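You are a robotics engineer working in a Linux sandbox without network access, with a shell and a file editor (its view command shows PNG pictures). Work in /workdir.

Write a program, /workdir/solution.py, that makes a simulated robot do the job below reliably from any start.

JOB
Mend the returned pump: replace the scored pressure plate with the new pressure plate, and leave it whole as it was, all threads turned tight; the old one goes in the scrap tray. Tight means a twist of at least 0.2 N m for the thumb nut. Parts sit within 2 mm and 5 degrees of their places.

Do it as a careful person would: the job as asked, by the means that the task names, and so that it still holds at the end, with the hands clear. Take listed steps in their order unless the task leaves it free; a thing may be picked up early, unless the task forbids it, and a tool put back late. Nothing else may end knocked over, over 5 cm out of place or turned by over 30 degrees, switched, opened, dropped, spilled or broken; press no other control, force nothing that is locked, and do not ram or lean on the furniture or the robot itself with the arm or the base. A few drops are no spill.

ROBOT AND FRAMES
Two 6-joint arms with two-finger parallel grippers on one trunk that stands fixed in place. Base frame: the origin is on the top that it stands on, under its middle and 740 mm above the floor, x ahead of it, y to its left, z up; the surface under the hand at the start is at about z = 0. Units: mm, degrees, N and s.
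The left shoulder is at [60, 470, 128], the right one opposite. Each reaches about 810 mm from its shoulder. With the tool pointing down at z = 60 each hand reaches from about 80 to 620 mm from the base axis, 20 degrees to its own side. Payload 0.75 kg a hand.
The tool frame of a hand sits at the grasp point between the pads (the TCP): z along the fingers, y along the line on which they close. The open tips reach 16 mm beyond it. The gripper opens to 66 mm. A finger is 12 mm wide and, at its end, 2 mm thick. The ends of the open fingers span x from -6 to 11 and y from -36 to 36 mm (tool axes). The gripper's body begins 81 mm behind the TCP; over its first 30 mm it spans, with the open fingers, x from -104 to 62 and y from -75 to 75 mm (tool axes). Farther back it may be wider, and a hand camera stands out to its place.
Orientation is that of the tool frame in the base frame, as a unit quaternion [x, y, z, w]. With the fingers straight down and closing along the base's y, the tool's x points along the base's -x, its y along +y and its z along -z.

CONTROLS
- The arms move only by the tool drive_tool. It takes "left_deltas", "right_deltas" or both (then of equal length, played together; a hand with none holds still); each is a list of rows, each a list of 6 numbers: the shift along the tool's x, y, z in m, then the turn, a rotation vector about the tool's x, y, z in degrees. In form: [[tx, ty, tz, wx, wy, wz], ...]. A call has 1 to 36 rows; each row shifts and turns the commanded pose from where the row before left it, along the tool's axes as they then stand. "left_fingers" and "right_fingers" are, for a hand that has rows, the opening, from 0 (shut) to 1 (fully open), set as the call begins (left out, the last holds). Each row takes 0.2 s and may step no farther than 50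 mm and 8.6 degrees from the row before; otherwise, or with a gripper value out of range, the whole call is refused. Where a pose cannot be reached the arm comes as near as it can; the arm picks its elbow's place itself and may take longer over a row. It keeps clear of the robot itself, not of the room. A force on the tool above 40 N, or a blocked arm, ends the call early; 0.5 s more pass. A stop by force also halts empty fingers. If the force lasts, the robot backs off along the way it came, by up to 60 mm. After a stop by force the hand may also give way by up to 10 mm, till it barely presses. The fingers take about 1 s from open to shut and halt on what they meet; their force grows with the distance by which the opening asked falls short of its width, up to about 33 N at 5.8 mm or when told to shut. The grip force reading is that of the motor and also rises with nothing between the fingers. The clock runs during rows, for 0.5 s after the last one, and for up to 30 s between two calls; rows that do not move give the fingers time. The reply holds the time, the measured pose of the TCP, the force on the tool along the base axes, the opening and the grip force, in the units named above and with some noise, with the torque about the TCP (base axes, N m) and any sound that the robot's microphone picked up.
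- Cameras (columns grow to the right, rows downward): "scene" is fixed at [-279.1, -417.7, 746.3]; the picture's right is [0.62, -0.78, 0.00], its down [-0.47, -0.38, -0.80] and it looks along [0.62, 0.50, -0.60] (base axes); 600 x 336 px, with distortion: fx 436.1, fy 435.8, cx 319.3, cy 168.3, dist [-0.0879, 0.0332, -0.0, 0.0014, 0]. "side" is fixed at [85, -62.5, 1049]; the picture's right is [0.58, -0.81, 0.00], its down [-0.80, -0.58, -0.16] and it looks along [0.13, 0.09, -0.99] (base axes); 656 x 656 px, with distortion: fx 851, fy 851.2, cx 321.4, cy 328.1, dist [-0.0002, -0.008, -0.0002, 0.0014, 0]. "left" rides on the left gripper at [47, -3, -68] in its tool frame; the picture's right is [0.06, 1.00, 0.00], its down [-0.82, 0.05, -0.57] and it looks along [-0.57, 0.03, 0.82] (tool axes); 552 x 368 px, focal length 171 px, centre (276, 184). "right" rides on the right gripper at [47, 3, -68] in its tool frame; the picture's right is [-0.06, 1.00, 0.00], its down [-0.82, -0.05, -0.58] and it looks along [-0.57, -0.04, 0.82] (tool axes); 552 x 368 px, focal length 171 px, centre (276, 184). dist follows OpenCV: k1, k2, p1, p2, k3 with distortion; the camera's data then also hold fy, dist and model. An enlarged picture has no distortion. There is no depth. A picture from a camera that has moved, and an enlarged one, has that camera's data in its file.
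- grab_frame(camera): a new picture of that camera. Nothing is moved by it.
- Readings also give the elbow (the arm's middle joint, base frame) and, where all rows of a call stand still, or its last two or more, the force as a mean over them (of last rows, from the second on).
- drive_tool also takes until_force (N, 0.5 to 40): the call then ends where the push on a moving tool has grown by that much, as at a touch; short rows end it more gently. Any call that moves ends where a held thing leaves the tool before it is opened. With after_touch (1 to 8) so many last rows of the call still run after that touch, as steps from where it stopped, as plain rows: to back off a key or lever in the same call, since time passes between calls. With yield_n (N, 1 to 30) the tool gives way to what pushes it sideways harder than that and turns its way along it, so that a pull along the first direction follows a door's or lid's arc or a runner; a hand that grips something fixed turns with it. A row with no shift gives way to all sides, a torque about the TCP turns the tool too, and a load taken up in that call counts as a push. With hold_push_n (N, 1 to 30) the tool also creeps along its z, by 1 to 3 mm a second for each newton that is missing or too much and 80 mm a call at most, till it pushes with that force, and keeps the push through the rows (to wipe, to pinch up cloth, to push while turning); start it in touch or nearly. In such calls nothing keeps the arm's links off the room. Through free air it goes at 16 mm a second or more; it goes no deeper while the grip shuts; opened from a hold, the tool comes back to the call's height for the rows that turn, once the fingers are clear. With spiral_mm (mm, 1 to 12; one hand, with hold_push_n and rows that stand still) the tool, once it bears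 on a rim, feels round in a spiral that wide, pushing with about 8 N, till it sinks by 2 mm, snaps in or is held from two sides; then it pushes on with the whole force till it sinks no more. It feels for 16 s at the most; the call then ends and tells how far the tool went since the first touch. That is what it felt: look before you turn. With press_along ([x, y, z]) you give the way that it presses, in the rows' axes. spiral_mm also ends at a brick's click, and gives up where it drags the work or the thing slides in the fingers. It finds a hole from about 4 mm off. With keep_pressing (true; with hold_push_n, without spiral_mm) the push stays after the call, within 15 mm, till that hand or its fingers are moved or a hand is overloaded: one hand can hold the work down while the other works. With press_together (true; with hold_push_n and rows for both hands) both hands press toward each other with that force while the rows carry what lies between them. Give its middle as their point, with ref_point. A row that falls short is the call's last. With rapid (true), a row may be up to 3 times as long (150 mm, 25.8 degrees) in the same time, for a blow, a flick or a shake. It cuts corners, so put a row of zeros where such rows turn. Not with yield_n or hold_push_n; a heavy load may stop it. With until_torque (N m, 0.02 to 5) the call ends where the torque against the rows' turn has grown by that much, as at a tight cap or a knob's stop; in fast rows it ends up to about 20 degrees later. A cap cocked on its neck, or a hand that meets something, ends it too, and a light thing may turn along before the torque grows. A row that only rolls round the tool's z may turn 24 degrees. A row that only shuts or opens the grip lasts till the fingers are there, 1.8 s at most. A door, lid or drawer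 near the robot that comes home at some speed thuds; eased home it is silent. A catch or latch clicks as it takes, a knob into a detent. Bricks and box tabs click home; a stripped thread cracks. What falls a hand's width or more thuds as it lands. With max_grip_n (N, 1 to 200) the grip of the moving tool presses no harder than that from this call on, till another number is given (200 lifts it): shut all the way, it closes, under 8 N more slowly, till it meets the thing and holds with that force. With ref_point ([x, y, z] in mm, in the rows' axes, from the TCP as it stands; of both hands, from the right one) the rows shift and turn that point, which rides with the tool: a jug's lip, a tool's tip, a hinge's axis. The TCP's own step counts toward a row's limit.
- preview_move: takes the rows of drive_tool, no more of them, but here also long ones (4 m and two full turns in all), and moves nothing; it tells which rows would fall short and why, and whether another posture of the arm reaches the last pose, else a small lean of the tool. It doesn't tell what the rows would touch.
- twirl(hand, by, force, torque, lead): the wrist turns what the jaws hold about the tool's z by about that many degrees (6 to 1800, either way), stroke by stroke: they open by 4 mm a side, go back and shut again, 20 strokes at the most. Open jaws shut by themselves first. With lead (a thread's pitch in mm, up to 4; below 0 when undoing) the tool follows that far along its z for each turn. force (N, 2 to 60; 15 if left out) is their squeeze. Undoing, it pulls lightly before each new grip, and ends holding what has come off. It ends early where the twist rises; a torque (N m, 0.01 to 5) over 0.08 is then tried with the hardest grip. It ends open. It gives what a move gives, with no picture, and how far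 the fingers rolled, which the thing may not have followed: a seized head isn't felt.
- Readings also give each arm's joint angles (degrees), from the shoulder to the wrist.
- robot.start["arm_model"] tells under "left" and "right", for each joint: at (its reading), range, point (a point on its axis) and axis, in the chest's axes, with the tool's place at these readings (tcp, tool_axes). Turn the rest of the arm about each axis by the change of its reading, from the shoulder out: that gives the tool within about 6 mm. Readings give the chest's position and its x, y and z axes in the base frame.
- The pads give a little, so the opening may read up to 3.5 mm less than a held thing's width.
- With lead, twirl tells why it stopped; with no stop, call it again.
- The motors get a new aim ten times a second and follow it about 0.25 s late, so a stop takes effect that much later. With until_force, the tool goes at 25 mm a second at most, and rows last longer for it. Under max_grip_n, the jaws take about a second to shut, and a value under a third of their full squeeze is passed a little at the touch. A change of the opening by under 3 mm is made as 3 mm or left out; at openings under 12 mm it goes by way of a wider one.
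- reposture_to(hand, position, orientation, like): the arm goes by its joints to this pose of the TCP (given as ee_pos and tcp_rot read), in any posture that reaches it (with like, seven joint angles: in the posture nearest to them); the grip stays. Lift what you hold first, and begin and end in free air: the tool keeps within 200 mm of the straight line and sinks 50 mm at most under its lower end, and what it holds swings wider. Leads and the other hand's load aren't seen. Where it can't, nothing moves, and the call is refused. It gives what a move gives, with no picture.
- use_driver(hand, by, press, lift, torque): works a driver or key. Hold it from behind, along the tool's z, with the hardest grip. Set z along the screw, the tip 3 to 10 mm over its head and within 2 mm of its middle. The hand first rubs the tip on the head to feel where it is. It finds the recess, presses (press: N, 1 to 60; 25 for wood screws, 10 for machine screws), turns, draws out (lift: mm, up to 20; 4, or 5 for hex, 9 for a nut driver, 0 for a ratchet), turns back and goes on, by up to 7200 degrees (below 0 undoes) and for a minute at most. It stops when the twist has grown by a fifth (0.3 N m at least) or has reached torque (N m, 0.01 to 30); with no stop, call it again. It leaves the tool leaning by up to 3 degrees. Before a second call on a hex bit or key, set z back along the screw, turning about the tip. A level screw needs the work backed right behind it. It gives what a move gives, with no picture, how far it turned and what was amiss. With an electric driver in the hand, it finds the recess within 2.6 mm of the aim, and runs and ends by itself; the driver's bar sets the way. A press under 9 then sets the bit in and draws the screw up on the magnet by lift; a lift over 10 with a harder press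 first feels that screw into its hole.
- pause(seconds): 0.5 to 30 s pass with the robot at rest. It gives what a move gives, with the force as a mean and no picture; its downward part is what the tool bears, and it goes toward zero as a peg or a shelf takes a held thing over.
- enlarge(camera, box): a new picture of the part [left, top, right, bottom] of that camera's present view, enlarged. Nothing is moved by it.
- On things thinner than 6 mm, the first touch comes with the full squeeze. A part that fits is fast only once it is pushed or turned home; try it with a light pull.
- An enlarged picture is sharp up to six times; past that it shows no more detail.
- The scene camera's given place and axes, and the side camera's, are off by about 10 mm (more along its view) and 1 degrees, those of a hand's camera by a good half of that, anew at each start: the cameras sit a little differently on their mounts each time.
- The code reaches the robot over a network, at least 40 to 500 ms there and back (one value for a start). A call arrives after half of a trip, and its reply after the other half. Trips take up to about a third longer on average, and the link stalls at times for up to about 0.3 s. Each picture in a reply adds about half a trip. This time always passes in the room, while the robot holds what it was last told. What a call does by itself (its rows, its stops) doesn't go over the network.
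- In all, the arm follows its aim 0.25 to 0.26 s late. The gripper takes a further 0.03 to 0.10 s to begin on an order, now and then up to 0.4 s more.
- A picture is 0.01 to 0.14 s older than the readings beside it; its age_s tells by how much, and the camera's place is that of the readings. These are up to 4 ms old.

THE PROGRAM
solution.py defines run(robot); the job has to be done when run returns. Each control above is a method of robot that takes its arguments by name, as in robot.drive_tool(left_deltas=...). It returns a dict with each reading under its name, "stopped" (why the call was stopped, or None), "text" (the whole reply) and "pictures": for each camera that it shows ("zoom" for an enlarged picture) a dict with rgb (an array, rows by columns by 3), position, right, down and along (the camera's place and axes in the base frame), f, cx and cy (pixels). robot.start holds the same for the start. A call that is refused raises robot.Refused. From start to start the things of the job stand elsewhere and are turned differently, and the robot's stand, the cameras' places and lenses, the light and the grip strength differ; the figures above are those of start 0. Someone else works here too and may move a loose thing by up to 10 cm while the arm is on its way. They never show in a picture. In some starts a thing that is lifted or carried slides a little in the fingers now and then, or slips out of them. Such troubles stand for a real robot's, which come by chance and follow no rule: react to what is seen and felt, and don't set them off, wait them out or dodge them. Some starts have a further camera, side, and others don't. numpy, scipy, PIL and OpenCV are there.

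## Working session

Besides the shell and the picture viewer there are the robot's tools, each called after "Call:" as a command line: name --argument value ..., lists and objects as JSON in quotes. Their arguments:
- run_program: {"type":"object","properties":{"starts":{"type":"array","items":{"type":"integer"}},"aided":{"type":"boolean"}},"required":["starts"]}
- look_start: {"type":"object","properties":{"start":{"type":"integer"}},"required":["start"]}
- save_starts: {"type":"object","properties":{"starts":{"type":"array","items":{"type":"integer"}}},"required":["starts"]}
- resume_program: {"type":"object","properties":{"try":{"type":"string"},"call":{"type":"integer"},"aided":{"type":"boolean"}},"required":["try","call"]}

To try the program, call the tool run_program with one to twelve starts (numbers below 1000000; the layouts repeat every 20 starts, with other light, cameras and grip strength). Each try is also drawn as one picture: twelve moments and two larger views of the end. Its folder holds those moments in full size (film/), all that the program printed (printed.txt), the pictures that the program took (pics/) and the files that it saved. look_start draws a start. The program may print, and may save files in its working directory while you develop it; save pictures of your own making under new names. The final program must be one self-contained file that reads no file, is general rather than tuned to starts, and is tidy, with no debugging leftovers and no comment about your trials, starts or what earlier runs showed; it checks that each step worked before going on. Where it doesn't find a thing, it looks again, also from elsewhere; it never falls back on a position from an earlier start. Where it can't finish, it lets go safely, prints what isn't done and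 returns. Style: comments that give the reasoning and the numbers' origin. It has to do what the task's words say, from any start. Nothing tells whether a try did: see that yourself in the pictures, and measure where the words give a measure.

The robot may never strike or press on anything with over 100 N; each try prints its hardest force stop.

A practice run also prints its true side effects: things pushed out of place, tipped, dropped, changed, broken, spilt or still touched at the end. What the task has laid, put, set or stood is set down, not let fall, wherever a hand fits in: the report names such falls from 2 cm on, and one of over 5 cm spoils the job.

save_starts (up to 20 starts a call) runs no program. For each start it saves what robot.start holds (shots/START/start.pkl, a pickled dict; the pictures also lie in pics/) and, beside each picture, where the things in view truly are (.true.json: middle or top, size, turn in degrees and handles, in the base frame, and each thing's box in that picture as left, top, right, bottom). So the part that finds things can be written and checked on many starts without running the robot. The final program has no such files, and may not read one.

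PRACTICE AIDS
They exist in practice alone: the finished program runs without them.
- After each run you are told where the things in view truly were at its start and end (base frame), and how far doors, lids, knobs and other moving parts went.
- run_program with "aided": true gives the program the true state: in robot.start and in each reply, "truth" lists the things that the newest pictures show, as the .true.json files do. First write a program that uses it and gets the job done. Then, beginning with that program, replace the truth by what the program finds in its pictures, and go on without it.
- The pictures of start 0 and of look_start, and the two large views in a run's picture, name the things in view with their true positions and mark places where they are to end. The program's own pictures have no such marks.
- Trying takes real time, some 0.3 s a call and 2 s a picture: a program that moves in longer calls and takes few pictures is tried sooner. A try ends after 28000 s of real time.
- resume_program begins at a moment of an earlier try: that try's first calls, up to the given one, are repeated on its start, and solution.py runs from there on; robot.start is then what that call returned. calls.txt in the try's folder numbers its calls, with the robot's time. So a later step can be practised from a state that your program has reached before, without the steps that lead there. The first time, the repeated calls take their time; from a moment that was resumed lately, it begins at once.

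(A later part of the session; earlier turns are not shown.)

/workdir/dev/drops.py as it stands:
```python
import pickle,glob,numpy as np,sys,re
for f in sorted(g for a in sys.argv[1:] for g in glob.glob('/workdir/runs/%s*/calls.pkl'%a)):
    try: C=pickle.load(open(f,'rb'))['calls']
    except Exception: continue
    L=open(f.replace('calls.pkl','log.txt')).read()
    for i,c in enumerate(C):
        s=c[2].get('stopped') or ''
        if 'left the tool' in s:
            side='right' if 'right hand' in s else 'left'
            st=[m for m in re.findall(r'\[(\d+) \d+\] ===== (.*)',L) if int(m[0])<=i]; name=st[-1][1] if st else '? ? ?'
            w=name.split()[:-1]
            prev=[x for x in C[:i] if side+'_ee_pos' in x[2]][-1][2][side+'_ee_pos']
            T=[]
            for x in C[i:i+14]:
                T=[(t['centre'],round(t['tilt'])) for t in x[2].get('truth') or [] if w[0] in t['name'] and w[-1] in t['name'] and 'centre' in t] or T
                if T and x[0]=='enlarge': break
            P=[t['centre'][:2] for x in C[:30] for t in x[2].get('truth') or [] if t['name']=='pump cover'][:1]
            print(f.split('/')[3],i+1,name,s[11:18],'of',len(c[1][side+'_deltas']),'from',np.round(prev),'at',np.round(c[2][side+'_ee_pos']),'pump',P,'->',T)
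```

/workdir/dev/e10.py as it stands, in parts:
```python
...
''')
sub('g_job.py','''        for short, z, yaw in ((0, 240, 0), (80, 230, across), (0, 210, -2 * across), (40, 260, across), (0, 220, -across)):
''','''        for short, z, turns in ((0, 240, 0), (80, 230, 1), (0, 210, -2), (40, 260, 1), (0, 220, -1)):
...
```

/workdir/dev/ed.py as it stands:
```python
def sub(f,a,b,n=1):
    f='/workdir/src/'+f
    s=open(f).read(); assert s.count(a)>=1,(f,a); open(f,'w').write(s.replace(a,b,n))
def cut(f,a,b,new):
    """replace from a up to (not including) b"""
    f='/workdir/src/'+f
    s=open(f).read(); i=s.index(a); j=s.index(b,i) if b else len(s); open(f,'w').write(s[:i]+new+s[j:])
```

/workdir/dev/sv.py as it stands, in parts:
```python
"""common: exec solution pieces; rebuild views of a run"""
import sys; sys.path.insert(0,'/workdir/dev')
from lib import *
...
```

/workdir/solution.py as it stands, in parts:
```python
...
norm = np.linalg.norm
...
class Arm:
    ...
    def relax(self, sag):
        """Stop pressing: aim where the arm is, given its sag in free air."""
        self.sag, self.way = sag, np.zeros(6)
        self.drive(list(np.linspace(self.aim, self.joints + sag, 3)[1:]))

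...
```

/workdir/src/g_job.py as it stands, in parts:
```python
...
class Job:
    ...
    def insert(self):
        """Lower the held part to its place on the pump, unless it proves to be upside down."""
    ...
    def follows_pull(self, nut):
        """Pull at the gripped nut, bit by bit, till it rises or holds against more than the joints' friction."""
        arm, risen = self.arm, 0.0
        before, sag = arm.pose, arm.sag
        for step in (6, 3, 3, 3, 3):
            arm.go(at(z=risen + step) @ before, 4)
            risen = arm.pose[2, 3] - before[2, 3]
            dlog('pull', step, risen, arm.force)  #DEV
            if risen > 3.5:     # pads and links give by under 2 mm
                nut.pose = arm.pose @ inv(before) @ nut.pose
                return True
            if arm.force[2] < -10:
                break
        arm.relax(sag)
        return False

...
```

Call:
run_program --starts '[63,71,74,75,76,77,78,79,80,81,82,83]' --aided true

```text
start 63: the program ran to its end; ended at 1592 s after 1043 calls; force stops 0; side effects: none; picture: runs/020_start63/film.png
truly, at the start (base frame, mm): new pressure plate middle [158.0, 26.0, 15.0], turned -27.0 degrees; pump cover middle [315.0, 50.0, 97.0], turned -90.0 degrees; thumb nut middle [315.0, 102.0, 115.0], turned -90.0 degrees; thumb nut middle [315.0, -2.0, 115.0], turned -90.0 degrees; scrap top [370.0, -240.0, 4.0], turned -90.0 degrees; scrap tray middle [370.0, -240.0, 14.0], turned -90.0 degrees; leaflet middle [520.0, 116.0, 133.0], turned -75.0 degrees
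truly, at the end (base frame, mm): new pressure plate middle [315.0, 50.0, 81.0], turned -90.0 degrees; pump cover middle [315.0, 50.0, 97.0], turned -90.0 degrees; thumb nut middle [315.0, 102.0, 115.0], turned 9.0 degrees; thumb nut middle [315.0, -2.0, 115.0], turned -13.0 degrees; scored pressure plate middle [370.0, -240.0, 19.0], turned -47.0 degrees; scrap top [370.0, -240.0, 4.0], turned -90.0 degrees; scrap tray middle [370.0, -240.0, 14.0], turned -90.0 degrees
The pump is mended, and the scored plate is in the scrap tray.

start 71: the program ran to its end; ended at 1520 s after 925 calls; force stops 0; side effects: none; picture: runs/020_start71/film.png
truly, at the start (base frame, mm): new pressure plate middle [140.0, 16.0, 15.0], turned -127.0 degrees; pump cover middle [215.0, 150.0, 97.0], turned -90.0 degrees; thumb nut middle [215.0, 202.0, 115.0], turned -90.0 degrees; thumb nut middle [215.0, 98.0, 115.0], turned -90.0 degrees; scrap top [270.0, -140.0, 4.0], turned -90.0 degrees; low stacking crate middle [560.0, 640.0, 55.0], turned -90.0 degrees; leaflet middle [501.0, 148.0, 133.0], turned -98.0 degrees; low stacking crate middle [560.0, -340.0, 55.0], turned -91.0 degrees
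truly, at the end (base frame, mm): new pressure plate middle [215.0, 150.0, 81.0], turned -90.0 degrees; pump cover middle [216.0, 150.0, 97.0], turned -90.0 degrees; thumb nut middle [215.0, 202.0, 115.0], turned 8.0 degrees; thumb nut middle [215.0, 98.0, 115.0], turned -4.0 degrees; scored pressure plate middle [278.0, -139.0, 19.0], turned -33.0 degrees; scrap top [270.0, -139.0, 4.0], turned -90.0 degrees; scrap tray middle [270.0, -139.0, 14.0], turned -90.0 degrees; leaflet middle [501.0, 148.0, 133.0], turned -98.0 degrees; low stacking crate middle [560.0, -340.0, 55.0], turned -91.0 degrees
The pump is mended, and the scored plate is in the scrap tray.

start 74: the program ran to its end; ended at 2055 s after 1163 calls; force stops 0; side effects: none; picture: runs/020_start74/film.png
truly, at the start (base frame, mm): new pressure plate middle [125.0, 169.0, 15.0], turned -122.0 degrees; pump cover middle [315.0, 150.0, 97.0], turned -90.0 degrees; thumb nut middle [315.0, 202.0, 115.0], turned -90.0 degrees; thumb nut middle [315.0, 98.0, 115.0], turned -90.0 degrees; scrap top [370.0, -140.0, 4.0], turned -90.0 degrees; leaflet middle [597.0, 136.0, 133.0], turned -78.0 degrees
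truly, at the end (base frame, mm): new pressure plate middle [315.0, 150.0, 81.0], turned -90.0 degrees; pump cover middle [315.0, 150.0, 97.0], turned -90.0 degrees; thumb nut middle [315.0, 202.0, 115.0], turned 18.0 degrees; thumb nut middle [315.0, 98.0, 115.0], turned -75.0 degrees; scored pressure plate middle [371.0, -139.0, 19.0], turned -150.0 degrees; scrap top [370.0, -140.0, 4.0], turned -90.0 degrees; scrap tray middle [370.0, -140.0, 14.0], turned -90.0 degrees
The pump is mended, and the scored plate is in the scrap tray.

start 75: the program ran to its end; ended at 1515 s after 883 calls; force stops 0; side effects: none; picture: runs/020_start75/film.png
truly, at the start (base frame, mm): new pressure plate middle [256.0, 9.0, 15.0], turned -135.0 degrees; pump cover middle [215.0, 150.0, 97.0], turned -90.0 degrees; thumb nut middle [215.0, 202.0, 115.0], turned -90.0 degrees; thumb nut middle [215.0, 98.0, 115.0], turned -90.0 degrees; scrap top [270.0, -140.0, 4.0], turned -90.0 degrees; leaflet middle [448.0, 232.0, 133.0], turned -89.0 degrees; low stacking crate middle [560.0, -340.0, 55.0], turned -91.0 degrees
truly, at the end (base frame, mm): new pressure plate middle [215.0, 150.0, 81.0], turned -90.0 degrees; pump cover middle [215.0, 150.0, 97.0], turned -90.0 degrees; thumb nut middle [215.0, 202.0, 115.0], turned 21.0 degrees; thumb nut middle [215.0, 98.0, 115.0], turned -3.0 degrees; scored pressure plate middle [269.0, -139.0, 19.0], turned -148.0 degrees; scrap top [271.0, -139.0, 4.0], turned -90.0 degrees; leaflet middle [448.0, 232.0, 133.0], turned -89.0 degrees; scrap tray middle [271.0, -139.0, 14.0], turned -90.0 degrees; low stacking crate middle [560.0, -340.0, 55.0], turned -91.0 degrees
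The pump is mended, and the scored plate is in the scrap tray.

start 76: the program ran to its end; ended at 2003 s after 1302 calls; force stops 0; side effects: none; picture: runs/020_start76/film.png
truly, at the start (base frame, mm): new pressure plate middle [131.0, -6.0, 15.0], turned -44.0 degrees; pump cover middle [315.0, 150.0, 97.0], turned -90.0 degrees; thumb nut middle [315.0, 202.0, 115.0], turned -90.0 degrees; thumb nut middle [315.0, 98.0, 115.0], turned -90.0 degrees; scrap top [370.0, -140.0, 4.0], turned -90.0 degrees; leaflet middle [573.0, 127.0, 133.0], turned -81.0 degrees
truly, at the end (base frame, mm): new pressure plate middle [315.0, 150.0, 81.0], turned 90.0 degrees; pump cover middle [315.0, 150.0, 97.0], turned -90.0 degrees; thumb nut middle [315.0, 202.0, 115.0], turned 13.0 degrees; thumb nut middle [315.0, 98.0, 115.0], turned 3.0 degrees; scored pressure plate middle [370.0, -139.0, 19.0], turned -147.0 degrees; scrap top [370.0, -140.0, 4.0], turned -90.0 degrees; scrap tray middle [370.0, -140.0, 14.0], turned -90.0 degrees
The pump is mended, and the scored plate is in the scrap tray.

start 77: the program ran to its end; ended at 1700 s after 1152 calls; force stops 0; side effects: none; picture: runs/020_start77/film.png
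truly, at the start (base frame, mm): new pressure plate middle [192.0, -94.0, 15.0], turned -104.0 degrees; pump cover middle [315.0, 50.0, 97.0], turned -90.0 degrees; thumb nut middle [315.0, 102.0, 115.0], turned -90.0 degrees; thumb nut middle [315.0, -2.0, 115.0], turned -90.0 degrees; scrap top [358.0, -126.0, 4.0], turned 79.0 degrees; scrap tray middle [358.0, -126.0, 14.0], turned 79.0 degrees; leaflet middle [589.0, 47.0, 133.0], turned -84.0 degrees
truly, at the end (base frame, mm): new pressure plate middle [315.0, 50.0, 81.0], turned -90.0 degrees; pump cover middle [315.0, 50.0, 97.0], turned -91.0 degrees; thumb nut middle [315.0, 102.0, 115.0], turned 10.0 degrees; thumb nut middle [315.0, -2.0, 115.0], turned -23.0 degrees; scored pressure plate middle [358.0, -125.0, 19.0], turned 136.0 degrees; scrap top [359.0, -126.0, 4.0], turned 79.0 degrees; scrap tray middle [359.0, -126.0, 14.0], turned 79.0 degrees
The pump is mended, and the scored plate is in the scrap tray.

start 78: the program ran to its end; ended at 1574 s after 1095 calls; force stops 0; side effects: none; picture: runs/020_start78/film.png
truly, at the start (base frame, mm): new pressure plate middle [320.0, -33.0, 15.0], turned -154.0 degrees; pump cover middle [265.0, 100.0, 97.0], turned -90.0 degrees; thumb nut middle [265.0, 152.0, 115.0], turned -90.0 degrees; thumb nut middle [265.0, 48.0, 115.0], turned -90.0 degrees; scrap top [320.0, -190.0, 4.0], turned -90.0 degrees; scrap tray middle [320.0, -190.0, 14.0], turned -90.0 degrees; leaflet middle [546.0, 98.0, 133.0], turned -104.0 degrees
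truly, at the end (base frame, mm): new pressure plate middle [265.0, 100.0, 81.0], turned -90.0 degrees; pump cover middle [265.0, 99.0, 97.0], turned -90.0 degrees; thumb nut middle [265.0, 152.0, 115.0], turned 0.0 degrees; thumb nut middle [265.0, 48.0, 115.0], turned -5.0 degrees; scored pressure plate middle [320.0, -189.0, 19.0], turned -30.0 degrees; scrap top [320.0, -190.0, 4.0], turned -90.0 degrees; scrap tray middle [320.0, -190.0, 14.0], turned -90.0 degrees
The pump is mended, and the scored plate is in the scrap tray.

start 79: the program ran to its end; ended at 1447 s after 1008 calls; force stops 0; side effects: none; picture: runs/020_start79/film.png
truly, at the start (base frame, mm): new pressure plate middle [177.0, -29.0, 15.0], turned 165.0 degrees; pump cover middle [315.0, 50.0, 97.0], turned -90.0 degrees; thumb nut middle [315.0, 102.0, 115.0], turned -90.0 degrees; thumb nut middle [315.0, -2.0, 115.0], turned -90.0 degrees; scrap top [381.0, -119.0, 4.0], turned -123.0 degrees; scrap tray middle [381.0, -119.0, 14.0], turned -123.0 degrees; leaflet middle [619.0, 74.0, 133.0], turned -80.0 degrees
truly, at the end (base frame, mm): new pressure plate middle [315.0, 50.0, 81.0], turned -90.0 degrees; pump cover middle [315.0, 51.0, 97.0], turned -90.0 degrees; thumb nut middle [315.0, 102.0, 115.0], turned -38.0 degrees; thumb nut middle [315.0, -2.0, 115.0], turned 52.0 degrees; scored pressure plate middle [381.0, -118.0, 19.0], turned -143.0 degrees; scrap top [381.0, -119.0, 4.0], turned -123.0 degrees; scrap tray middle [381.0, -119.0, 14.0], turned -123.0 degrees
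The pump is mended, and the scored plate is in the scrap tray.

start 80: the program ran to its end; ended at 1528 s after 1019 calls; force stops 0; side effects: none; picture: runs/020_start80/film.png
truly, at the start (base frame, mm): new pressure plate middle [235.0, -118.0, 15.0], turned -7.0 degrees; pump cover middle [315.0, 100.0, 97.0], turned -90.0 degrees; thumb nut middle [315.0, 152.0, 115.0], turned -90.0 degrees; thumb nut middle [315.0, 48.0, 115.0], turned -90.0 degrees; scrap top [370.0, -190.0, 4.0], turned -90.0 degrees; scrap tray middle [370.0, -190.0, 14.0], turned -90.0 degrees; leaflet middle [520.0, 170.0, 133.0], turned -92.0 degrees
truly, at the end (base frame, mm): new pressure plate middle [315.0, 100.0, 81.0], turned -90.0 degrees; pump cover middle [316.0, 100.0, 97.0], turned -90.0 degrees; thumb nut middle [315.0, 152.0, 115.0], turned 13.0 degrees; thumb nut middle [315.0, 48.0, 115.0], turned 2.0 degrees; scored pressure plate middle [371.0, -188.0, 19.0], turned -31.0 degrees; scrap top [372.0, -188.0, 4.0], turned -90.0 degrees; scrap tray middle [372.0, -188.0, 14.0], turned -90.0 degrees
The pump is mended, and the scored plate is in the scrap tray.

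start 81: the program ran to its end; ended at 1477 s after 1019 calls; force stops 0; side effects: none; picture: runs/020_start81/film.png
truly, at the start (base frame, mm): new pressure plate middle [144.0, -186.0, 15.0], turned -94.0 degrees; pump cover middle [315.0, 50.0, 97.0], turned -90.0 degrees; thumb nut middle [315.0, 102.0, 115.0], turned -90.0 degrees; thumb nut middle [315.0, -2.0, 115.0], turned -90.0 degrees; scrap top [370.0, -240.0, 4.0], turned -90.0 degrees; scrap tray middle [370.0, -240.0, 14.0], turned -90.0 degrees; leaflet middle [550.0, 62.0, 133.0], turned -99.0 degrees
truly, at the end (base frame, mm): new pressure plate middle [315.0, 50.0, 81.0], turned -90.0 degrees; pump cover middle [315.0, 50.0, 97.0], turned -90.0 degrees; thumb nut middle [315.0, 102.0, 115.0], turned 4.0 degrees; thumb nut middle [315.0, -2.0, 115.0], turned 2.0 degrees; scored pressure plate middle [370.0, -239.0, 19.0], turned -131.0 degrees; scrap top [370.0, -240.0, 4.0], turned -90.0 degrees; scrap tray middle [370.0, -240.0, 14.0], turned -90.0 degrees
The pump is mended, and the scored plate is in the scrap tray.

start 82: the program ran to its end; ended at 1712 s after 890 calls; force stops 0; side effects: none; picture: runs/020_start82/film.png
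truly, at the start (base frame, mm): new pressure plate middle [188.0, -16.0, 15.0], turned 76.0 degrees; pump cover middle [315.0, 100.0, 97.0], turned -90.0 degrees; thumb nut middle [315.0, 152.0, 115.0], turned -90.0 degrees; thumb nut middle [315.0, 48.0, 115.0], turned -90.0 degrees; scrap top [370.0, -190.0, 4.0], turned -90.0 degrees; leaflet middle [562.0, 173.0, 133.0], turned -93.0 degrees; scrap tray middle [370.0, -190.0, 14.0], turned -90.0 degrees
truly, at the end (base frame, mm): new pressure plate middle [315.0, 100.0, 81.0], turned 90.0 degrees; pump cover middle [315.0, 100.0, 97.0], turned -90.0 degrees; thumb nut middle [315.0, 152.0, 115.0], turned 13.0 degrees; thumb nut middle [315.0, 48.0, 115.0], turned -10.0 degrees; scored pressure plate middle [371.0, -189.0, 19.0], turned -148.0 degrees; scrap top [371.0, -189.0, 4.0], turned -90.0 degrees; scrap tray middle [371.0, -189.0, 14.0], turned -90.0 degrees
The pump is mended, and the scored plate is in the scrap tray.

start 83: the program ran to its end; ended at 1645 s after 1001 calls; force stops 0; side effects: none; picture: runs/020_start83/film.png
truly, at the start (base frame, mm): new pressure plate middle [158.0, 26.0, 15.0], turned -27.0 degrees; pump cover middle [315.0, 50.0, 97.0], turned -90.0 degrees; thumb nut middle [315.0, 102.0, 115.0], turned -90.0 degrees; thumb nut middle [315.0, -2.0, 115.0], turned -90.0 degrees; scrap top [370.0, -240.0, 4.0], turned -90.0 degrees; scrap tray middle [370.0, -240.0, 14.0], turned -90.0 degrees; leaflet middle [520.0, 116.0, 133.0], turned -75.0 degrees
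truly, at the end (base frame, mm): new pressure plate middle [315.0, 50.0, 81.0], turned -90.0 degrees; pump cover middle [315.0, 49.0, 97.0], turned -90.0 degrees; thumb nut middle [315.0, 102.0, 115.0], turned 9.0 degrees; thumb nut middle [315.0, -2.0, 115.0], turned 63.0 degrees; scored pressure plate middle [371.0, -240.0, 19.0], turned -47.0 degrees; scrap top [371.0, -240.0, 4.0], turned -90.0 degrees; scrap tray middle [371.0, -240.0, 14.0], turned -90.0 degrees
The pump is mended, and the scored plate is in the scrap tray.
```

```bash
cd /workdir && cp -r src src_020 && python3 dev/sm.py 020 | cut -c1-170; grep -h ' pull ' runs/020_*/log.txt | awk '{print $4,$5,$NF}' | tr '\n' ';'; df -h /workdir | tail -1
```

```text
020_start63 calls 1043 unsettled 1 torque [0.26, 0.38, 0.28, 0.3]
  163 thumb nut bench: measure thumb nut 0.78 [-0.3, -0.0, -6.9, -0.5, 1.1, 1.0] z22 y-31 t1
  225 plate spring bench: measure plate spring 0.69 [0.0, -2.5, -0.1, 0.3, 0.1, 0.3] z108 y-92 t0
  345 plate spring pump: measure plate spring 0.75 [0.4, 0.0, -2.7, 0.2, -1.3, 0.2] z115 y-94 t1
020_start71 calls 925 unsettled 0 torque [0.25, 0.31, 0.3]
  460 thumb nut pump: measure thumb nut 0.79 [-0.1, 0.0, -2.9, 0.1, 1.6, 1.0] z135 y24 t1
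020_start74 calls 1163 unsettled 0 torque [0.21, 0.3, 0.28, 0.31]
  315 new plate pump: check new plate 0.0 [0, 0, 0, 0, 0, 0] 
  505 thumb nut pump: stopped in row 8 (left hand): the held thing left the tool
020_start75 calls 883 unsettled 0 torque [0.32, 0.3]
020_start76 calls 1302 unsettled 0 torque [0.29, 0.32, 0.27, 0.32]
  97 thumb nut bench: ['heard: thud']
  97 thumb nut bench: stopped in row 31 (left hand): the held thing left the tool
  307 scored plate tray: stopped in row 9 (right hand): the held thing left the tool
  529 cover pump: measure cover 0.81 [0.0, 0.2, -4.1, 0.3, 0.0, -0.3] z159 y-90 t1
020_start77 calls 1152 unsettled 0 torque [0.2, 0.34, 0.3, 0.33]
  169 thumb nut bench: measure thumb nut 0.82 [-0.0, 0.8, 4.5, 0.2, 0.4, -1.3] z141 y45 t0
  277 scored plate tray: check scored plate 0.0 [0, 0, 0, 0, 0, 0] 
020_start78 calls 1095 unsettled 0 torque [0.26, 0.3, 0.22, 0.4]
020_start79 calls 1008 unsettled 2 torque [0.32, 0.2, 0.31]
  161 thumb nut bench: measure thumb nut 0.78 [0.1, 0.1, 2.1, -0.0, 1.6, -9.2] z137 y43 t1
020_start80 calls 1019 unsettled 0 torque [0.26, 0.35, 0.19, 0.32]
  158 thumb nut bench: measure thumb nut 0.8 [-0.0, 0.0, -2.2, -0.0, 0.3, 1.7] z27 y-61 t1
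  388 backing ring pump: measure backing ring 0.79 [-1.2, 0.0, -2.1, 0.4, 0.3, -0.0] z111 y-94 t1
020_start81 calls 1019 unsettled 0 torque [0.34, 0.17, 0.32]
  341 new plate pump: measure new plate 0.74 [0.1, 0.1, -4.3, 0.3, -0.2, 2.5] z100 y-87 t0
  431 cover pump: check cover 0.22 [21.2, -0.2, -4.3, -1.1, 0.7, 17.6] z31 y-88 t0
  453 cover pump: measure cover 0.81 [-0.2, 0.0, -3.4, -0.0, 0.3, -0.1] z164 y-90 t0
020_start82 calls 890 unsettled 0 torque [0.3, 0.29, 0.32]
020_start83 calls 1001 unsettled 0 torque [0.25, 0.31, 0.27, 0.31]
  93 thumb nut bench: measure thumb nut 0.79 [-0.5, 0.5, 2.4, 0.4, 0.7, 3.5] z140 y48 t1
  160 thumb nut bench: ['heard: thud']
  160 thumb nut bench: stopped in row 17 (left hand): the held thing left the tool
  262 scored plate tray: measure scored plate 0.72 [0.1, 0.8, -11.8, 0.1, -0.6, 0.2] z83 y-90 t0
6 0.99 -21.5];6 3.96 -2.5];6 6.0 -2.6];6 0.59 -19.9];6 5.12 -4.4];6 1.59 -18.7];6 2.69 -4.8];3 6.2 -3.8];6 3.04 -2.9];3 6.08 -3.5];6 6.76 -2.4];6 4.55 ];6 4.58 -3.4];6 3.79 -3.5];6 4.55 -2.5];6 3.04 -3.2];3 5.99 -3.2];6 0.14 -1.3];3 -0.05 0.5];3 -0.05 -4.6];3 -0.03 -0.7];3 -0.03 -12.6];6 3.9 -2.3];6 3.3 -3.7];3 7.6 -3.2];6 6.79 -3.9];6 5.2 -3.3];6 4.2 -3.2];6 4.67 ];6 4.37 -3.6];6 0.0 ];6 2.56 -2.3];3 5.53 -2.5];6 4.91 ];6 3.94 -3.6];6 0.45 -22.7];6 7.5 -3.3];6 2.88 -3.5];3 5.99 -1.9];6 2.0 -3.3];3 6.7 ];/dev/vda        252G  6.1G   76G   8% /
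```

```bash
cd /workdir && f=$(grep -l 'pull 3 -0.05' runs/020_*/log.txt); echo $f; grep -B6 -A8 -m1 'pull 6 0.14' $f | cut -c1-170; cat dev/lg.sh; python3 dev/drops.py 020 | cut -c1-200 | head -30
```

```text
runs/020_start77/log.txt
[144 303] check thumb nut 144 0.79 [ 0.1  0.1  1.3 -0.1 -0.2  0.3] T:[0.  0.1 0.4] z120 y136 t0
[145 304]   settle 0.9 True 1 [-0.   0.5 -3.4] -> [-0.2  0.6  0.2 -0.   0.1 -0. ]
[146 309] turn False 164.6 24.3 [ 3.1 -4.8  0.7]
[151 318] check thumb nut 151 0.82 [-0.2 -0.1  1.2 -0.1 -0.2  5.8] T:[-0.1  0.   0.6] z121 y105 t0
[152 319]   settle 0.9 True 1 [-0.3 -1.1 -0.5] -> [-0.   0.3 -0.4 -0.  -0.2  0. ]
[153 324] turn False 164.8 24.1 [ 4.2 -6.6  0. ]
[154 325] pull 6 0.14 [-3.5  7.8 -1.3]
[155 326] pull 3 -0.05 [  5.8 -11.7   0.5]
[156 327] pull 3 -0.05 [  8.8 -13.3  -4.6]
[157 328] pull 3 -0.03 [ 10.  -17.1  -0.7]
[158 329] pull 3 -0.03 [  6.1 -11.2 -12.6]
[164 340] check thumb nut 164 0.78 [ 0.2 -0.   1.  -0.1 -0.1 -7. ] T:[0.1 0.  0.6] z122 y75 t0
[164 340]   settle 0.9 True 0 [ 0.1  0.7 -0.6] -> [ 0.1  0.7 -0.6 -0.  -0.  -0. ]
[165 344] turn False 164.6 24.1 [ 2.2 -4.   0. ]
[166 346] pull 6 3.9 [-3.4  6.7 -2.3]
#!/bin/bash
# lg.sh run from to [width]
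awk -v a=$2 -v b=$3 '/^\[[0-9]+ [0-9]+\]/{n=substr($1,2)+0; if(n>=a&&n<=b) print; next} /Trouble:|Refused:/{if(n>=a&&n<=b) print}' /workdir/runs/$1/log.txt | grep -v TROUBLE | sed -e 's/  */ /g' -e 's/\[ /[/g' -e 's/ \]/]/g' -e 's/\([0-9]\)\. /\1 /g' -e 's/\.0\b//g' -e 's/-0 /0 /g' -e 's/^\[\([0-9]*\) [0-9]*\]/\1/' | cut -c1-${4:-150}
020_start74 505 thumb nut pump row 8 ( of 8 from [315. 319.  21.] at [314. 319.  42.] pump [[315.0, 150.0]] -> [([237.0, 286.0, 8.0], 0), ([311.0, 304.0, 8.0], 0)]
020_start76 97 thumb nut bench row 31  of 36 from [314. 196. 148.] at [167. 192. 120.] pump [[315.0, 150.0]] -> [([145.0, 171.0, 13.0], 90), ([315.0, 98.0, 115.0], 0)]
020_start76 307 scored plate tray row 9 ( of 15 from [231.  -4.  42.] at [325. -77. 109.] pump [[315.0, 150.0]] -> [([282.0, -57.0, 15.0], 0)]
020_start83 160 thumb nut bench row 17  of 36 from [318.   2. 149.] at [198. 104. 180.] pump [[315.0, 50.0]] -> [([236.0, 188.0, 8.0], 0), ([226.0, 66.0, 8.0], 0)]
```

```bash
cd /workdir && cat > /tmp/e2.py <<'EOF'
import sys; sys.path.insert(0,'/workdir/dev')
from ed import *
sub('g_job.py','for step in (6, 3, 3, 3, 3):','for step in [6] + [3] * 7:      # the first also takes up the slack')
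sub('g_job.py','''            if arm.force[2] < -10:
                break
        arm.relax(sag)
        return False''','''            if arm.force[2] < -10 or norm(arm.force) > 22:
                break
        arm.relax(sag)
        return False''')
EOF
python3 /tmp/e2.py && ./mk.sh final && md5sum solution.py && wc -l solution.py && grep -n 'dlog\|DEV\|truth\|open(\|pickle' solution.py; awk 'length>120' solution.py | wc -l; cp -r src src_021; sed -n 1,40p solution.py
```

```text
de2adc9847ba3685fc6119697dfd1008  solution.py
1761 solution.py
0
"""Replace the scored pressure plate of a pump.

The two thumb nuts, the cover, the backing ring and the spring are taken off and set
on the bench. The scored plate is stood in the scrap tray and the new one set on the
dowels. Then the rest goes back in reverse order, and the nuts are tightened against
the measured torque.

Everything is found by fitting edge models to the hand cameras' pictures. The pump is
bolted down, so it also serves as the mark by which the arms' errors are taken out.
Each part is looked at before it is gripped, in the fingers and on its seat; one that
has been moved or has slipped away is searched for, stood upright and taken again.
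"""
import contextlib
import copy
import dataclasses
import functools
import itertools

import cv2
import numpy as np
from scipy import ndimage

inv = np.linalg.inv
norm = np.linalg.norm


class Trouble(Exception):
    """A step that did not work out."""


class Missing(Trouble):
    """A thing that shows from nowhere, so that trying again is of no use."""


# ---------------------------------------------------------------- geometry
# Poses are 4 x 4 matrices; lengths are in mm and angles in degrees.

def frame(rotation, position):
    pose = np.eye(4)
    pose[:3, :3], pose[:3, 3] = rotation, position
```

Call:
run_program --starts '[84,85,86,87,88,89,90,91,92,93,94,95]'

```text
start 84: the program ran to its end; ended at 1439 s after 863 calls; force stops 0; side effects: none; picture: runs/021_start84/film.png
truly, at the start (base frame, mm): new pressure plate middle [127.0, 76.0, 15.0], turned 106.0 degrees; pump cover middle [315.0, 150.0, 97.0], turned -90.0 degrees; thumb nut middle [315.0, 202.0, 115.0], turned -90.0 degrees; thumb nut middle [315.0, 98.0, 115.0], turned -90.0 degrees; scrap top [370.0, -140.0, 4.0], turned -90.0 degrees; scrap tray middle [370.0, -140.0, 14.0], turned -90.0 degrees; leaflet middle [509.0, 197.0, 133.0], turned -88.0 degrees
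truly, at the end (base frame, mm): new pressure plate middle [315.0, 150.0, 81.0], turned 90.0 degrees; pump cover middle [316.0, 150.0, 97.0], turned -90.0 degrees; thumb nut middle [315.0, 202.0, 115.0], turned -6.0 degrees; thumb nut middle [315.0, 98.0, 115.0], turned 9.0 degrees; scored pressure plate middle [370.0, -140.0, 19.0], turned -149.0 degrees; scrap top [370.0, -140.0, 4.0], turned -90.0 degrees; scrap tray middle [370.0, -140.0, 14.0], turned -90.0 degrees; leaflet middle [509.0, 197.0, 133.0], turned -88.0 degrees
The pump is mended, and the scored plate is in the scrap tray.

start 85: the program ran to its end; ended at 1603 s after 1029 calls; force stops 0; side effects: none; picture: runs/021_start85/film.png
truly, at the start (base frame, mm): new pressure plate middle [304.0, -46.0, 15.0], turned 115.0 degrees; pump cover middle [215.0, 100.0, 97.0], turned -90.0 degrees; thumb nut middle [215.0, 152.0, 115.0], turned -90.0 degrees; thumb nut middle [215.0, 48.0, 115.0], turned -90.0 degrees; scrap top [152.0, -121.0, 4.0], turned -7.0 degrees; scrap tray middle [152.0, -121.0, 14.0], turned -7.0 degrees; leaflet middle [488.0, 76.0, 133.0], turned -97.0 degrees
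truly, at the end (base frame, mm): new pressure plate middle [215.0, 100.0, 81.0], turned 90.0 degrees; pump cover middle [216.0, 100.0, 97.0], turned -90.0 degrees; thumb nut middle [215.0, 152.0, 115.0], turned 0.0 degrees; thumb nut middle [215.0, 48.0, 115.0], turned -6.0 degrees; scored pressure plate middle [152.0, -121.0, 19.0], turned 78.0 degrees; scrap top [152.0, -120.0, 4.0], turned -7.0 degrees; low stacking crate middle [560.0, -390.0, 55.0], turned -91.0 degrees; scrap tray middle [152.0, -120.0, 14.0], turned -7.0 degrees
The pump is mended, and the scored plate is in the scrap tray.

start 86: the program ran to its end; ended at 1799 s after 1010 calls; force stops 0; side effects: none; picture: runs/021_start86/film.png
truly, at the start (base frame, mm): new pressure plate middle [261.0, -124.0, 15.0], turned -8.0 degrees; pump cover middle [165.0, 0.0, 97.0], turned -90.0 degrees; thumb nut middle [165.0, 52.0, 115.0], turned -90.0 degrees; thumb nut middle [165.0, -52.0, 115.0], turned -90.0 degrees; scrap top [220.0, -290.0, 4.0], turned -90.0 degrees; leaflet middle [480.0, -58.0, 133.0], turned -105.0 degrees; scrap tray middle [220.0, -290.0, 14.0], turned -90.0 degrees; low stacking crate middle [510.0, -490.0, 55.0], turned -91.0 degrees
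truly, at the end (base frame, mm): new pressure plate middle [165.0, 0.0, 81.0], turned -90.0 degrees; pump cover middle [165.0, 0.0, 97.0], turned -90.0 degrees; thumb nut middle [165.0, 52.0, 115.0], turned -1.0 degrees; thumb nut middle [165.0, -52.0, 115.0], turned 37.0 degrees; scored pressure plate middle [219.0, -289.0, 19.0], turned -148.0 degrees; scrap top [220.0, -290.0, 4.0], turned -90.0 degrees; scrap tray middle [220.0, -290.0, 14.0], turned -90.0 degrees; low stacking crate middle [510.0, -490.0, 55.0], turned -91.0 degrees; low stacking crate middle [510.0, 490.0, 55.0], turned -90.0 degrees
The pump is mended, and the scored plate is in the scrap tray.

start 87: the program ran to its end; ended at 1605 s after 1022 calls; force stops 0; side effects: none; picture: runs/021_start87/film.png
truly, at the start (base frame, mm): new pressure plate middle [178.0, -71.0, 15.0], turned -33.0 degrees; pump cover middle [265.0, 100.0, 97.0], turned -90.0 degrees; thumb nut middle [265.0, 152.0, 115.0], turned -90.0 degrees; thumb nut middle [265.0, 48.0, 115.0], turned -90.0 degrees; scrap top [320.0, -190.0, 4.0], turned -90.0 degrees; leaflet middle [472.0, 147.0, 133.0], turned -75.0 degrees; scrap tray middle [320.0, -190.0, 14.0], turned -90.0 degrees
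truly, at the end (base frame, mm): new pressure plate middle [265.0, 100.0, 81.0], turned -90.0 degrees; pump cover middle [265.0, 100.0, 97.0], turned -90.0 degrees; thumb nut middle [265.0, 152.0, 115.0], turned -40.0 degrees; thumb nut middle [265.0, 48.0, 115.0], turned -14.0 degrees; scored pressure plate middle [320.0, -189.0, 19.0], turned -148.0 degrees; scrap top [320.0, -190.0, 4.0], turned -90.0 degrees; scrap tray middle [320.0, -190.0, 14.0], turned -90.0 degrees; leaflet middle [472.0, 147.0, 133.0], turned -75.0 degrees; low stacking crate middle [610.0, -390.0, 55.0], turned -91.0 degrees
The pump is mended, and the scored plate is in the scrap tray.

start 88: the program ran to its end; ended at 1427 s after 982 calls; force stops 0; side effects: none; picture: runs/021_start88/film.png
truly, at the start (base frame, mm): new pressure plate middle [119.0, 120.0, 15.0], turned 159.0 degrees; pump cover middle [265.0, 150.0, 97.0], turned -90.0 degrees; thumb nut middle [265.0, 202.0, 115.0], turned -90.0 degrees; thumb nut middle [265.0, 98.0, 115.0], turned -90.0 degrees; scrap top [273.0, -62.0, 4.0], turned -70.0 degrees; low stacking crate middle [610.0, -340.0, 55.0], turned -91.0 degrees; leaflet middle [562.0, 111.0, 133.0], turned -100.0 degrees
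truly, at the end (base frame, mm): new pressure plate middle [265.0, 150.0, 81.0], turned 90.0 degrees; pump cover middle [265.0, 150.0, 97.0], turned -90.0 degrees; thumb nut middle [265.0, 202.0, 115.0], turned 16.0 degrees; thumb nut middle [265.0, 98.0, 115.0], turned -13.0 degrees; scored pressure plate middle [274.0, -60.0, 19.0], turned -149.0 degrees; scrap top [274.0, -61.0, 4.0], turned -70.0 degrees
The pump is mended, and the scored plate is in the scrap tray.

start 89: the program ran to its end; ended at 2010 s after 1117 calls; force stops 0; side effects: none; picture: runs/021_start89/film.png
truly, at the start (base frame, mm): new pressure plate middle [98.0, 124.0, 15.0], turned 119.0 degrees; pump cover middle [315.0, 150.0, 97.0], turned -90.0 degrees; thumb nut middle [315.0, 202.0, 115.0], turned -90.0 degrees; thumb nut middle [315.0, 98.0, 115.0], turned -90.0 degrees; scrap top [370.0, -140.0, 4.0], turned -90.0 degrees
truly, at the end (base frame, mm): new pressure plate middle [315.0, 150.0, 81.0], turned 90.0 degrees; pump cover middle [315.0, 151.0, 97.0], turned -90.0 degrees; thumb nut middle [315.0, 202.0, 115.0], turned -105.0 degrees; thumb nut middle [315.0, 98.0, 115.0], turned -10.0 degrees; scored pressure plate middle [370.0, -140.0, 19.0], turned -33.0 degrees; scrap top [370.0, -139.0, 4.0], turned -90.0 degrees
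The pump is mended, and the scored plate is in the scrap tray.

start 90: the program ran to its end; ended at 1884 s after 1232 calls; force stops 0; side effects: none; picture: runs/021_start90/film.png
truly, at the start (base frame, mm): new pressure plate middle [398.0, -77.0, 15.0], turned 142.0 degrees; pump cover middle [315.0, 50.0, 97.0], turned -90.0 degrees; thumb nut middle [315.0, 102.0, 115.0], turned -90.0 degrees; thumb nut middle [315.0, -2.0, 115.0], turned -90.0 degrees; scrap top [370.0, -240.0, 4.0], turned -90.0 degrees; scrap tray middle [370.0, -240.0, 14.0], turned -90.0 degrees; leaflet middle [606.0, 65.0, 133.0], turned -104.0 degrees
truly, at the end (base frame, mm): new pressure plate middle [315.0, 50.0, 81.0], turned -90.0 degrees; pump cover middle [315.0, 50.0, 97.0], turned -91.0 degrees; thumb nut middle [315.0, 102.0, 115.0], turned 9.0 degrees; thumb nut middle [315.0, -2.0, 115.0], turned 2.0 degrees; scored pressure plate middle [370.0, -240.0, 19.0], turned -147.0 degrees; scrap top [370.0, -240.0, 4.0], turned -90.0 degrees; scrap tray middle [370.0, -240.0, 14.0], turned -90.0 degrees
The pump is mended, and the scored plate is in the scrap tray.

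start 91: the program ran to its end; ended at 1524 s after 952 calls; force stops 0; side effects: none; picture: runs/021_start91/film.png
truly, at the start (base frame, mm): new pressure plate middle [140.0, 16.0, 15.0], turned -127.0 degrees; pump cover middle [215.0, 150.0, 97.0], turned -90.0 degrees; thumb nut middle [215.0, 202.0, 115.0], turned -90.0 degrees; thumb nut middle [215.0, 98.0, 115.0], turned -90.0 degrees; scrap top [270.0, -140.0, 4.0], turned -90.0 degrees; leaflet middle [501.0, 148.0, 133.0], turned -98.0 degrees; low stacking crate middle [560.0, -340.0, 55.0], turned -91.0 degrees
truly, at the end (base frame, mm): new pressure plate middle [215.0, 150.0, 81.0], turned -90.0 degrees; pump cover middle [215.0, 149.0, 97.0], turned -90.0 degrees; thumb nut middle [215.0, 202.0, 115.0], turned -14.0 degrees; thumb nut middle [215.0, 98.0, 115.0], turned -15.0 degrees; scored pressure plate middle [271.0, -141.0, 19.0], turned -32.0 degrees; scrap top [270.0, -140.0, 4.0], turned -90.0 degrees; scrap tray middle [270.0, -140.0, 14.0], turned -90.0 degrees; leaflet middle [501.0, 148.0, 133.0], turned -98.0 degrees; low stacking crate middle [560.0, -340.0, 55.0], turned -91.0 degrees
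The pump is mended, and the scored plate is in the scrap tray.

start 92: the program ran to its end; ended at 1429 s after 900 calls; force stops 0; side effects: none; picture: runs/021_start92/film.png
truly, at the start (base frame, mm): new pressure plate middle [309.0, 172.0, 15.0], turned -119.0 degrees; pump cover middle [265.0, 50.0, 97.0], turned -90.0 degrees; thumb nut middle [265.0, 102.0, 115.0], turned -90.0 degrees; thumb nut middle [265.0, -2.0, 115.0], turned -90.0 degrees; scrap top [207.0, -159.0, 4.0], turned -55.0 degrees; scrap tray middle [207.0, -159.0, 14.0], turned -55.0 degrees; leaflet middle [521.0, 82.0, 133.0], turned -87.0 degrees
truly, at the end (base frame, mm): new pressure plate middle [265.0, 50.0, 81.0], turned 90.0 degrees; pump cover middle [265.0, 50.0, 97.0], turned -90.0 degrees; thumb nut middle [265.0, 102.0, 115.0], turned -160.0 degrees; thumb nut middle [265.0, -2.0, 115.0], turned 2.0 degrees; scored pressure plate middle [206.0, -158.0, 19.0], turned -149.0 degrees; scrap top [208.0, -158.0, 4.0], turned -55.0 degrees; scrap tray middle [208.0, -158.0, 14.0], turned -55.0 degrees; low stacking crate middle [610.0, -440.0, 55.0], turned -91.0 degrees
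The pump is mended, and the scored plate is in the scrap tray.

start 93: the program ran to its end; ended at 1609 s after 925 calls; force stops 0; side effects: none; picture: runs/021_start93/film.png
truly, at the start (base frame, mm): new pressure plate middle [158.0, 117.0, 15.0], turned 145.0 degrees; pump cover middle [315.0, 100.0, 97.0], turned -90.0 degrees; thumb nut middle [315.0, 152.0, 115.0], turned -90.0 degrees; thumb nut middle [315.0, 48.0, 115.0], turned -90.0 degrees; scrap top [332.0, -55.0, 4.0], turned 90.0 degrees; leaflet middle [580.0, 67.0, 133.0], turned -82.0 degrees
truly, at the end (base frame, mm): new pressure plate middle [315.0, 100.0, 81.0], turned 90.0 degrees; pump cover middle [316.0, 100.0, 97.0], turned -90.0 degrees; thumb nut middle [315.0, 152.0, 115.0], turned 14.0 degrees; thumb nut middle [315.0, 48.0, 115.0], turned -7.0 degrees; scored pressure plate middle [333.0, -56.0, 19.0], turned -135.0 degrees; scrap top [332.0, -55.0, 4.0], turned 90.0 degrees
The pump is mended, and the scored plate is in the scrap tray.

start 94: the program ran to its end; ended at 1492 s after 841 calls; force stops 0; side effects: none; picture: runs/021_start94/film.png
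truly, at the start (base frame, mm): new pressure plate middle [125.0, 169.0, 15.0], turned -122.0 degrees; pump cover middle [315.0, 150.0, 97.0], turned -90.0 degrees; thumb nut middle [315.0, 202.0, 115.0], turned -90.0 degrees; thumb nut middle [315.0, 98.0, 115.0], turned -90.0 degrees; scrap top [370.0, -140.0, 4.0], turned -90.0 degrees; leaflet middle [597.0, 136.0, 133.0], turned -78.0 degrees
truly, at the end (base frame, mm): new pressure plate middle [315.0, 150.0, 81.0], turned -90.0 degrees; pump cover middle [315.0, 150.0, 97.0], turned -90.0 degrees; thumb nut middle [315.0, 202.0, 115.0], turned 6.0 degrees; thumb nut middle [315.0, 98.0, 115.0], turned 58.0 degrees; scored pressure plate middle [370.0, -139.0, 19.0], turned -149.0 degrees; scrap top [370.0, -140.0, 4.0], turned -90.0 degrees; scrap tray middle [370.0, -140.0, 14.0], turned -90.0 degrees
The pump is mended, and the scored plate is in the scrap tray.

start 95: the program ran to its end; ended at 1639 s after 894 calls; force stops 0; side effects: none; picture: runs/021_start95/film.png
truly, at the start (base frame, mm): new pressure plate middle [256.0, 9.0, 15.0], turned -135.0 degrees; pump cover middle [215.0, 150.0, 97.0], turned -90.0 degrees; thumb nut middle [215.0, 202.0, 115.0], turned -90.0 degrees; thumb nut middle [215.0, 98.0, 115.0], turned -90.0 degrees; scrap top [270.0, -140.0, 4.0], turned -90.0 degrees; leaflet middle [448.0, 232.0, 133.0], turned -89.0 degrees; low stacking crate middle [560.0, -340.0, 55.0], turned -91.0 degrees
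truly, at the end (base frame, mm): new pressure plate middle [215.0, 150.0, 81.0], turned 90.0 degrees; pump cover middle [216.0, 150.0, 97.0], turned -90.0 degrees; thumb nut middle [215.0, 202.0, 115.0], turned 6.0 degrees; thumb nut middle [215.0, 98.0, 115.0], turned -33.0 degrees; scored pressure plate middle [269.0, -138.0, 19.0], turned -148.0 degrees; scrap top [271.0, -139.0, 4.0], turned -90.0 degrees; leaflet middle [448.0, 232.0, 133.0], turned -89.0 degrees; scrap tray middle [271.0, -139.0, 14.0], turned -90.0 degrees; low stacking crate middle [560.0, -340.0, 55.0], turned -91.0 degrees
The pump is mended, and the scored plate is in the scrap tray.
```

```bash
cd /workdir && for s in 83 79 74 75; do echo "== $s"; awk '/===== thumb nut pump/{p=1; print ""} p&&/check thumb nut|measure thumb nut/{printf "%s/%s ", $(NF-2), $(NF-1)} p&&/ turn True/{printf "SNUG "} p&&/tighten/{t=$NF; if(t>0.2) printf "<%s> ", t}' runs/020_start$s/log.txt; echo; done; head -c 600 runs/021_start92/calls.txt; ls runs/021_start92
```

```text
== 83

z8/y6 z8/y6 z28/y6 z140/y91 z130/y91 z121/y133 z120/y163 z119/y-168 z118/y-138 z117/y-107 z116/y-76 SNUG z115/y81 <0.21> <0.25> <0.26> <0.28> <0.27> <0.25> <0.25> <0.25> <0.21> <0.22> z115/y65 <0.24> <0.26> <0.31> z115/y63 
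z8/y-63 z8/y-63 z27/y-63 z141/y36 z131/y35 z121/y80 z120/y109 z119/y140 z118/y170 z117/y-160 z116/y-131 SNUG z115/y29 <0.23> <0.24> <0.26> <0.3> <0.26> <0.27> <0.26> <0.21> <0.24> z115/y11 <0.21> <0.25> <0.31> z115/y9 
== 79

z8/y-54 z8/y-54 z28/y-54 z141/y29 z131/y29 z123/y74 z121/y104 z120/y134 z119/y164 z118/y-166 z117/y-136 z116/y-105 SNUG z115/y65 <0.22> <0.27> <0.3> <0.32> z115/y52 
z8/y-54 z8/y-54 z27/y-54 z139/y-10 z130/y-10 z121/y34 z120/y65 z119/y96 z118/y126 z117/y157 z116/y-173 SNUG z115/y-13 <0.21> <0.26> <0.26> <0.27> <0.29> <0.27> <0.25> <0.25> <0.24> <0.23> <0.21> <0.22> z115/y-35 <0.21> <0.22> <0.24> <0.25> <0.24> <0.26> <0.31> z115/y-38 
== 74

z8/y-60 z8/y-60 z8/y-60 z8/y-60 z28/y-60 z136/y-24 z132/y-24 z122/y21 z120/y52 z119/y81 z118/y111 z117/y141 z116/y172 SNUG z115/y-52 <0.21> <0.21> <0.22> <0.24> <0.24> <0.25> <0.23> <0.23> <0.24> <0.24> <0.21> <0.21> z115/y-71 <0.28> <0.29> <0.22> <0.25> <0.21> <0.24> <0.28> <0.3> z115/y-75 
z8/y-59 z8/y-59 z28/y-59 z140/y45 z130/y45 z142/y45 z130/y45 z121/y91 z120/y120 z119/y150 z118/y-180 z117/y-149 z116/y-119 SNUG z115/y38 <0.21> <0.21> <0.21> <0.22> <0.22> <0.25> <0.28> <0.27> <0.28> <0.27> <0.22> z115/y20 <0.21> <0.22> <0.25> <0.31> z115/y18 
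== 75

z8/y-22 z8/y-22 z26/y-21 z141/y22 z130/y22 z142/y22 z130/y22 z142/y22 z131/y22 z121/y71 z120/y101 z119/y131 z118/y161 z117/y-169 z116/y-139 SNUG z115/y13 <0.21> <0.21> <0.22> <0.26> <0.28> <0.32> z115/y-3 
z8/y30 z8/y30 z27/y31 z141/y60 z131/y60 z121/y108 z120/y139 z119/y169 z118/y-160 z117/y-131 z116/y-101 SNUG z115/y36 <0.21> <0.26> <0.26> <0.29> <0.26> <0.3> z115/y21 
1 0.8 s drive_tool
2 2.3 s drive_tool
3 2.4 s enlarge
4 4.0 s drive_tool
5 4.1 s enlarge
6 4.3 s enlarge
7 4.6 s enlarge
8 7.6 s drive_tool
9 7.7 s enlarge
10 10.1 s drive_tool
11 11.5 s drive_tool
12 11.6 s enlarge
13 13.2 s drive_tool
14 13.3 s enlarge
15 13.5 s enlarge
16 13.8 s enlarge
17 16.8 s drive_tool
18 16.9 s enlarge
19 26.4 s drive_tool
20 30.7 s drive_tool
21 30.8 s enlarge
22 34.6 s drive_tool
23 34.7 s enlarge
24 39.4 s drive_tool
25 39.5 s enlarge
26 47.8 s drive_tool
27 55.3 s drive_tool
28 55.5 s enlarge
29 59.0 s drive_tool
30 59.1 s enlarge
31 64.1 s drive_tool
32 64.2 s encalls.txt
film
film.png
pics
printed.txt
solution.py
```

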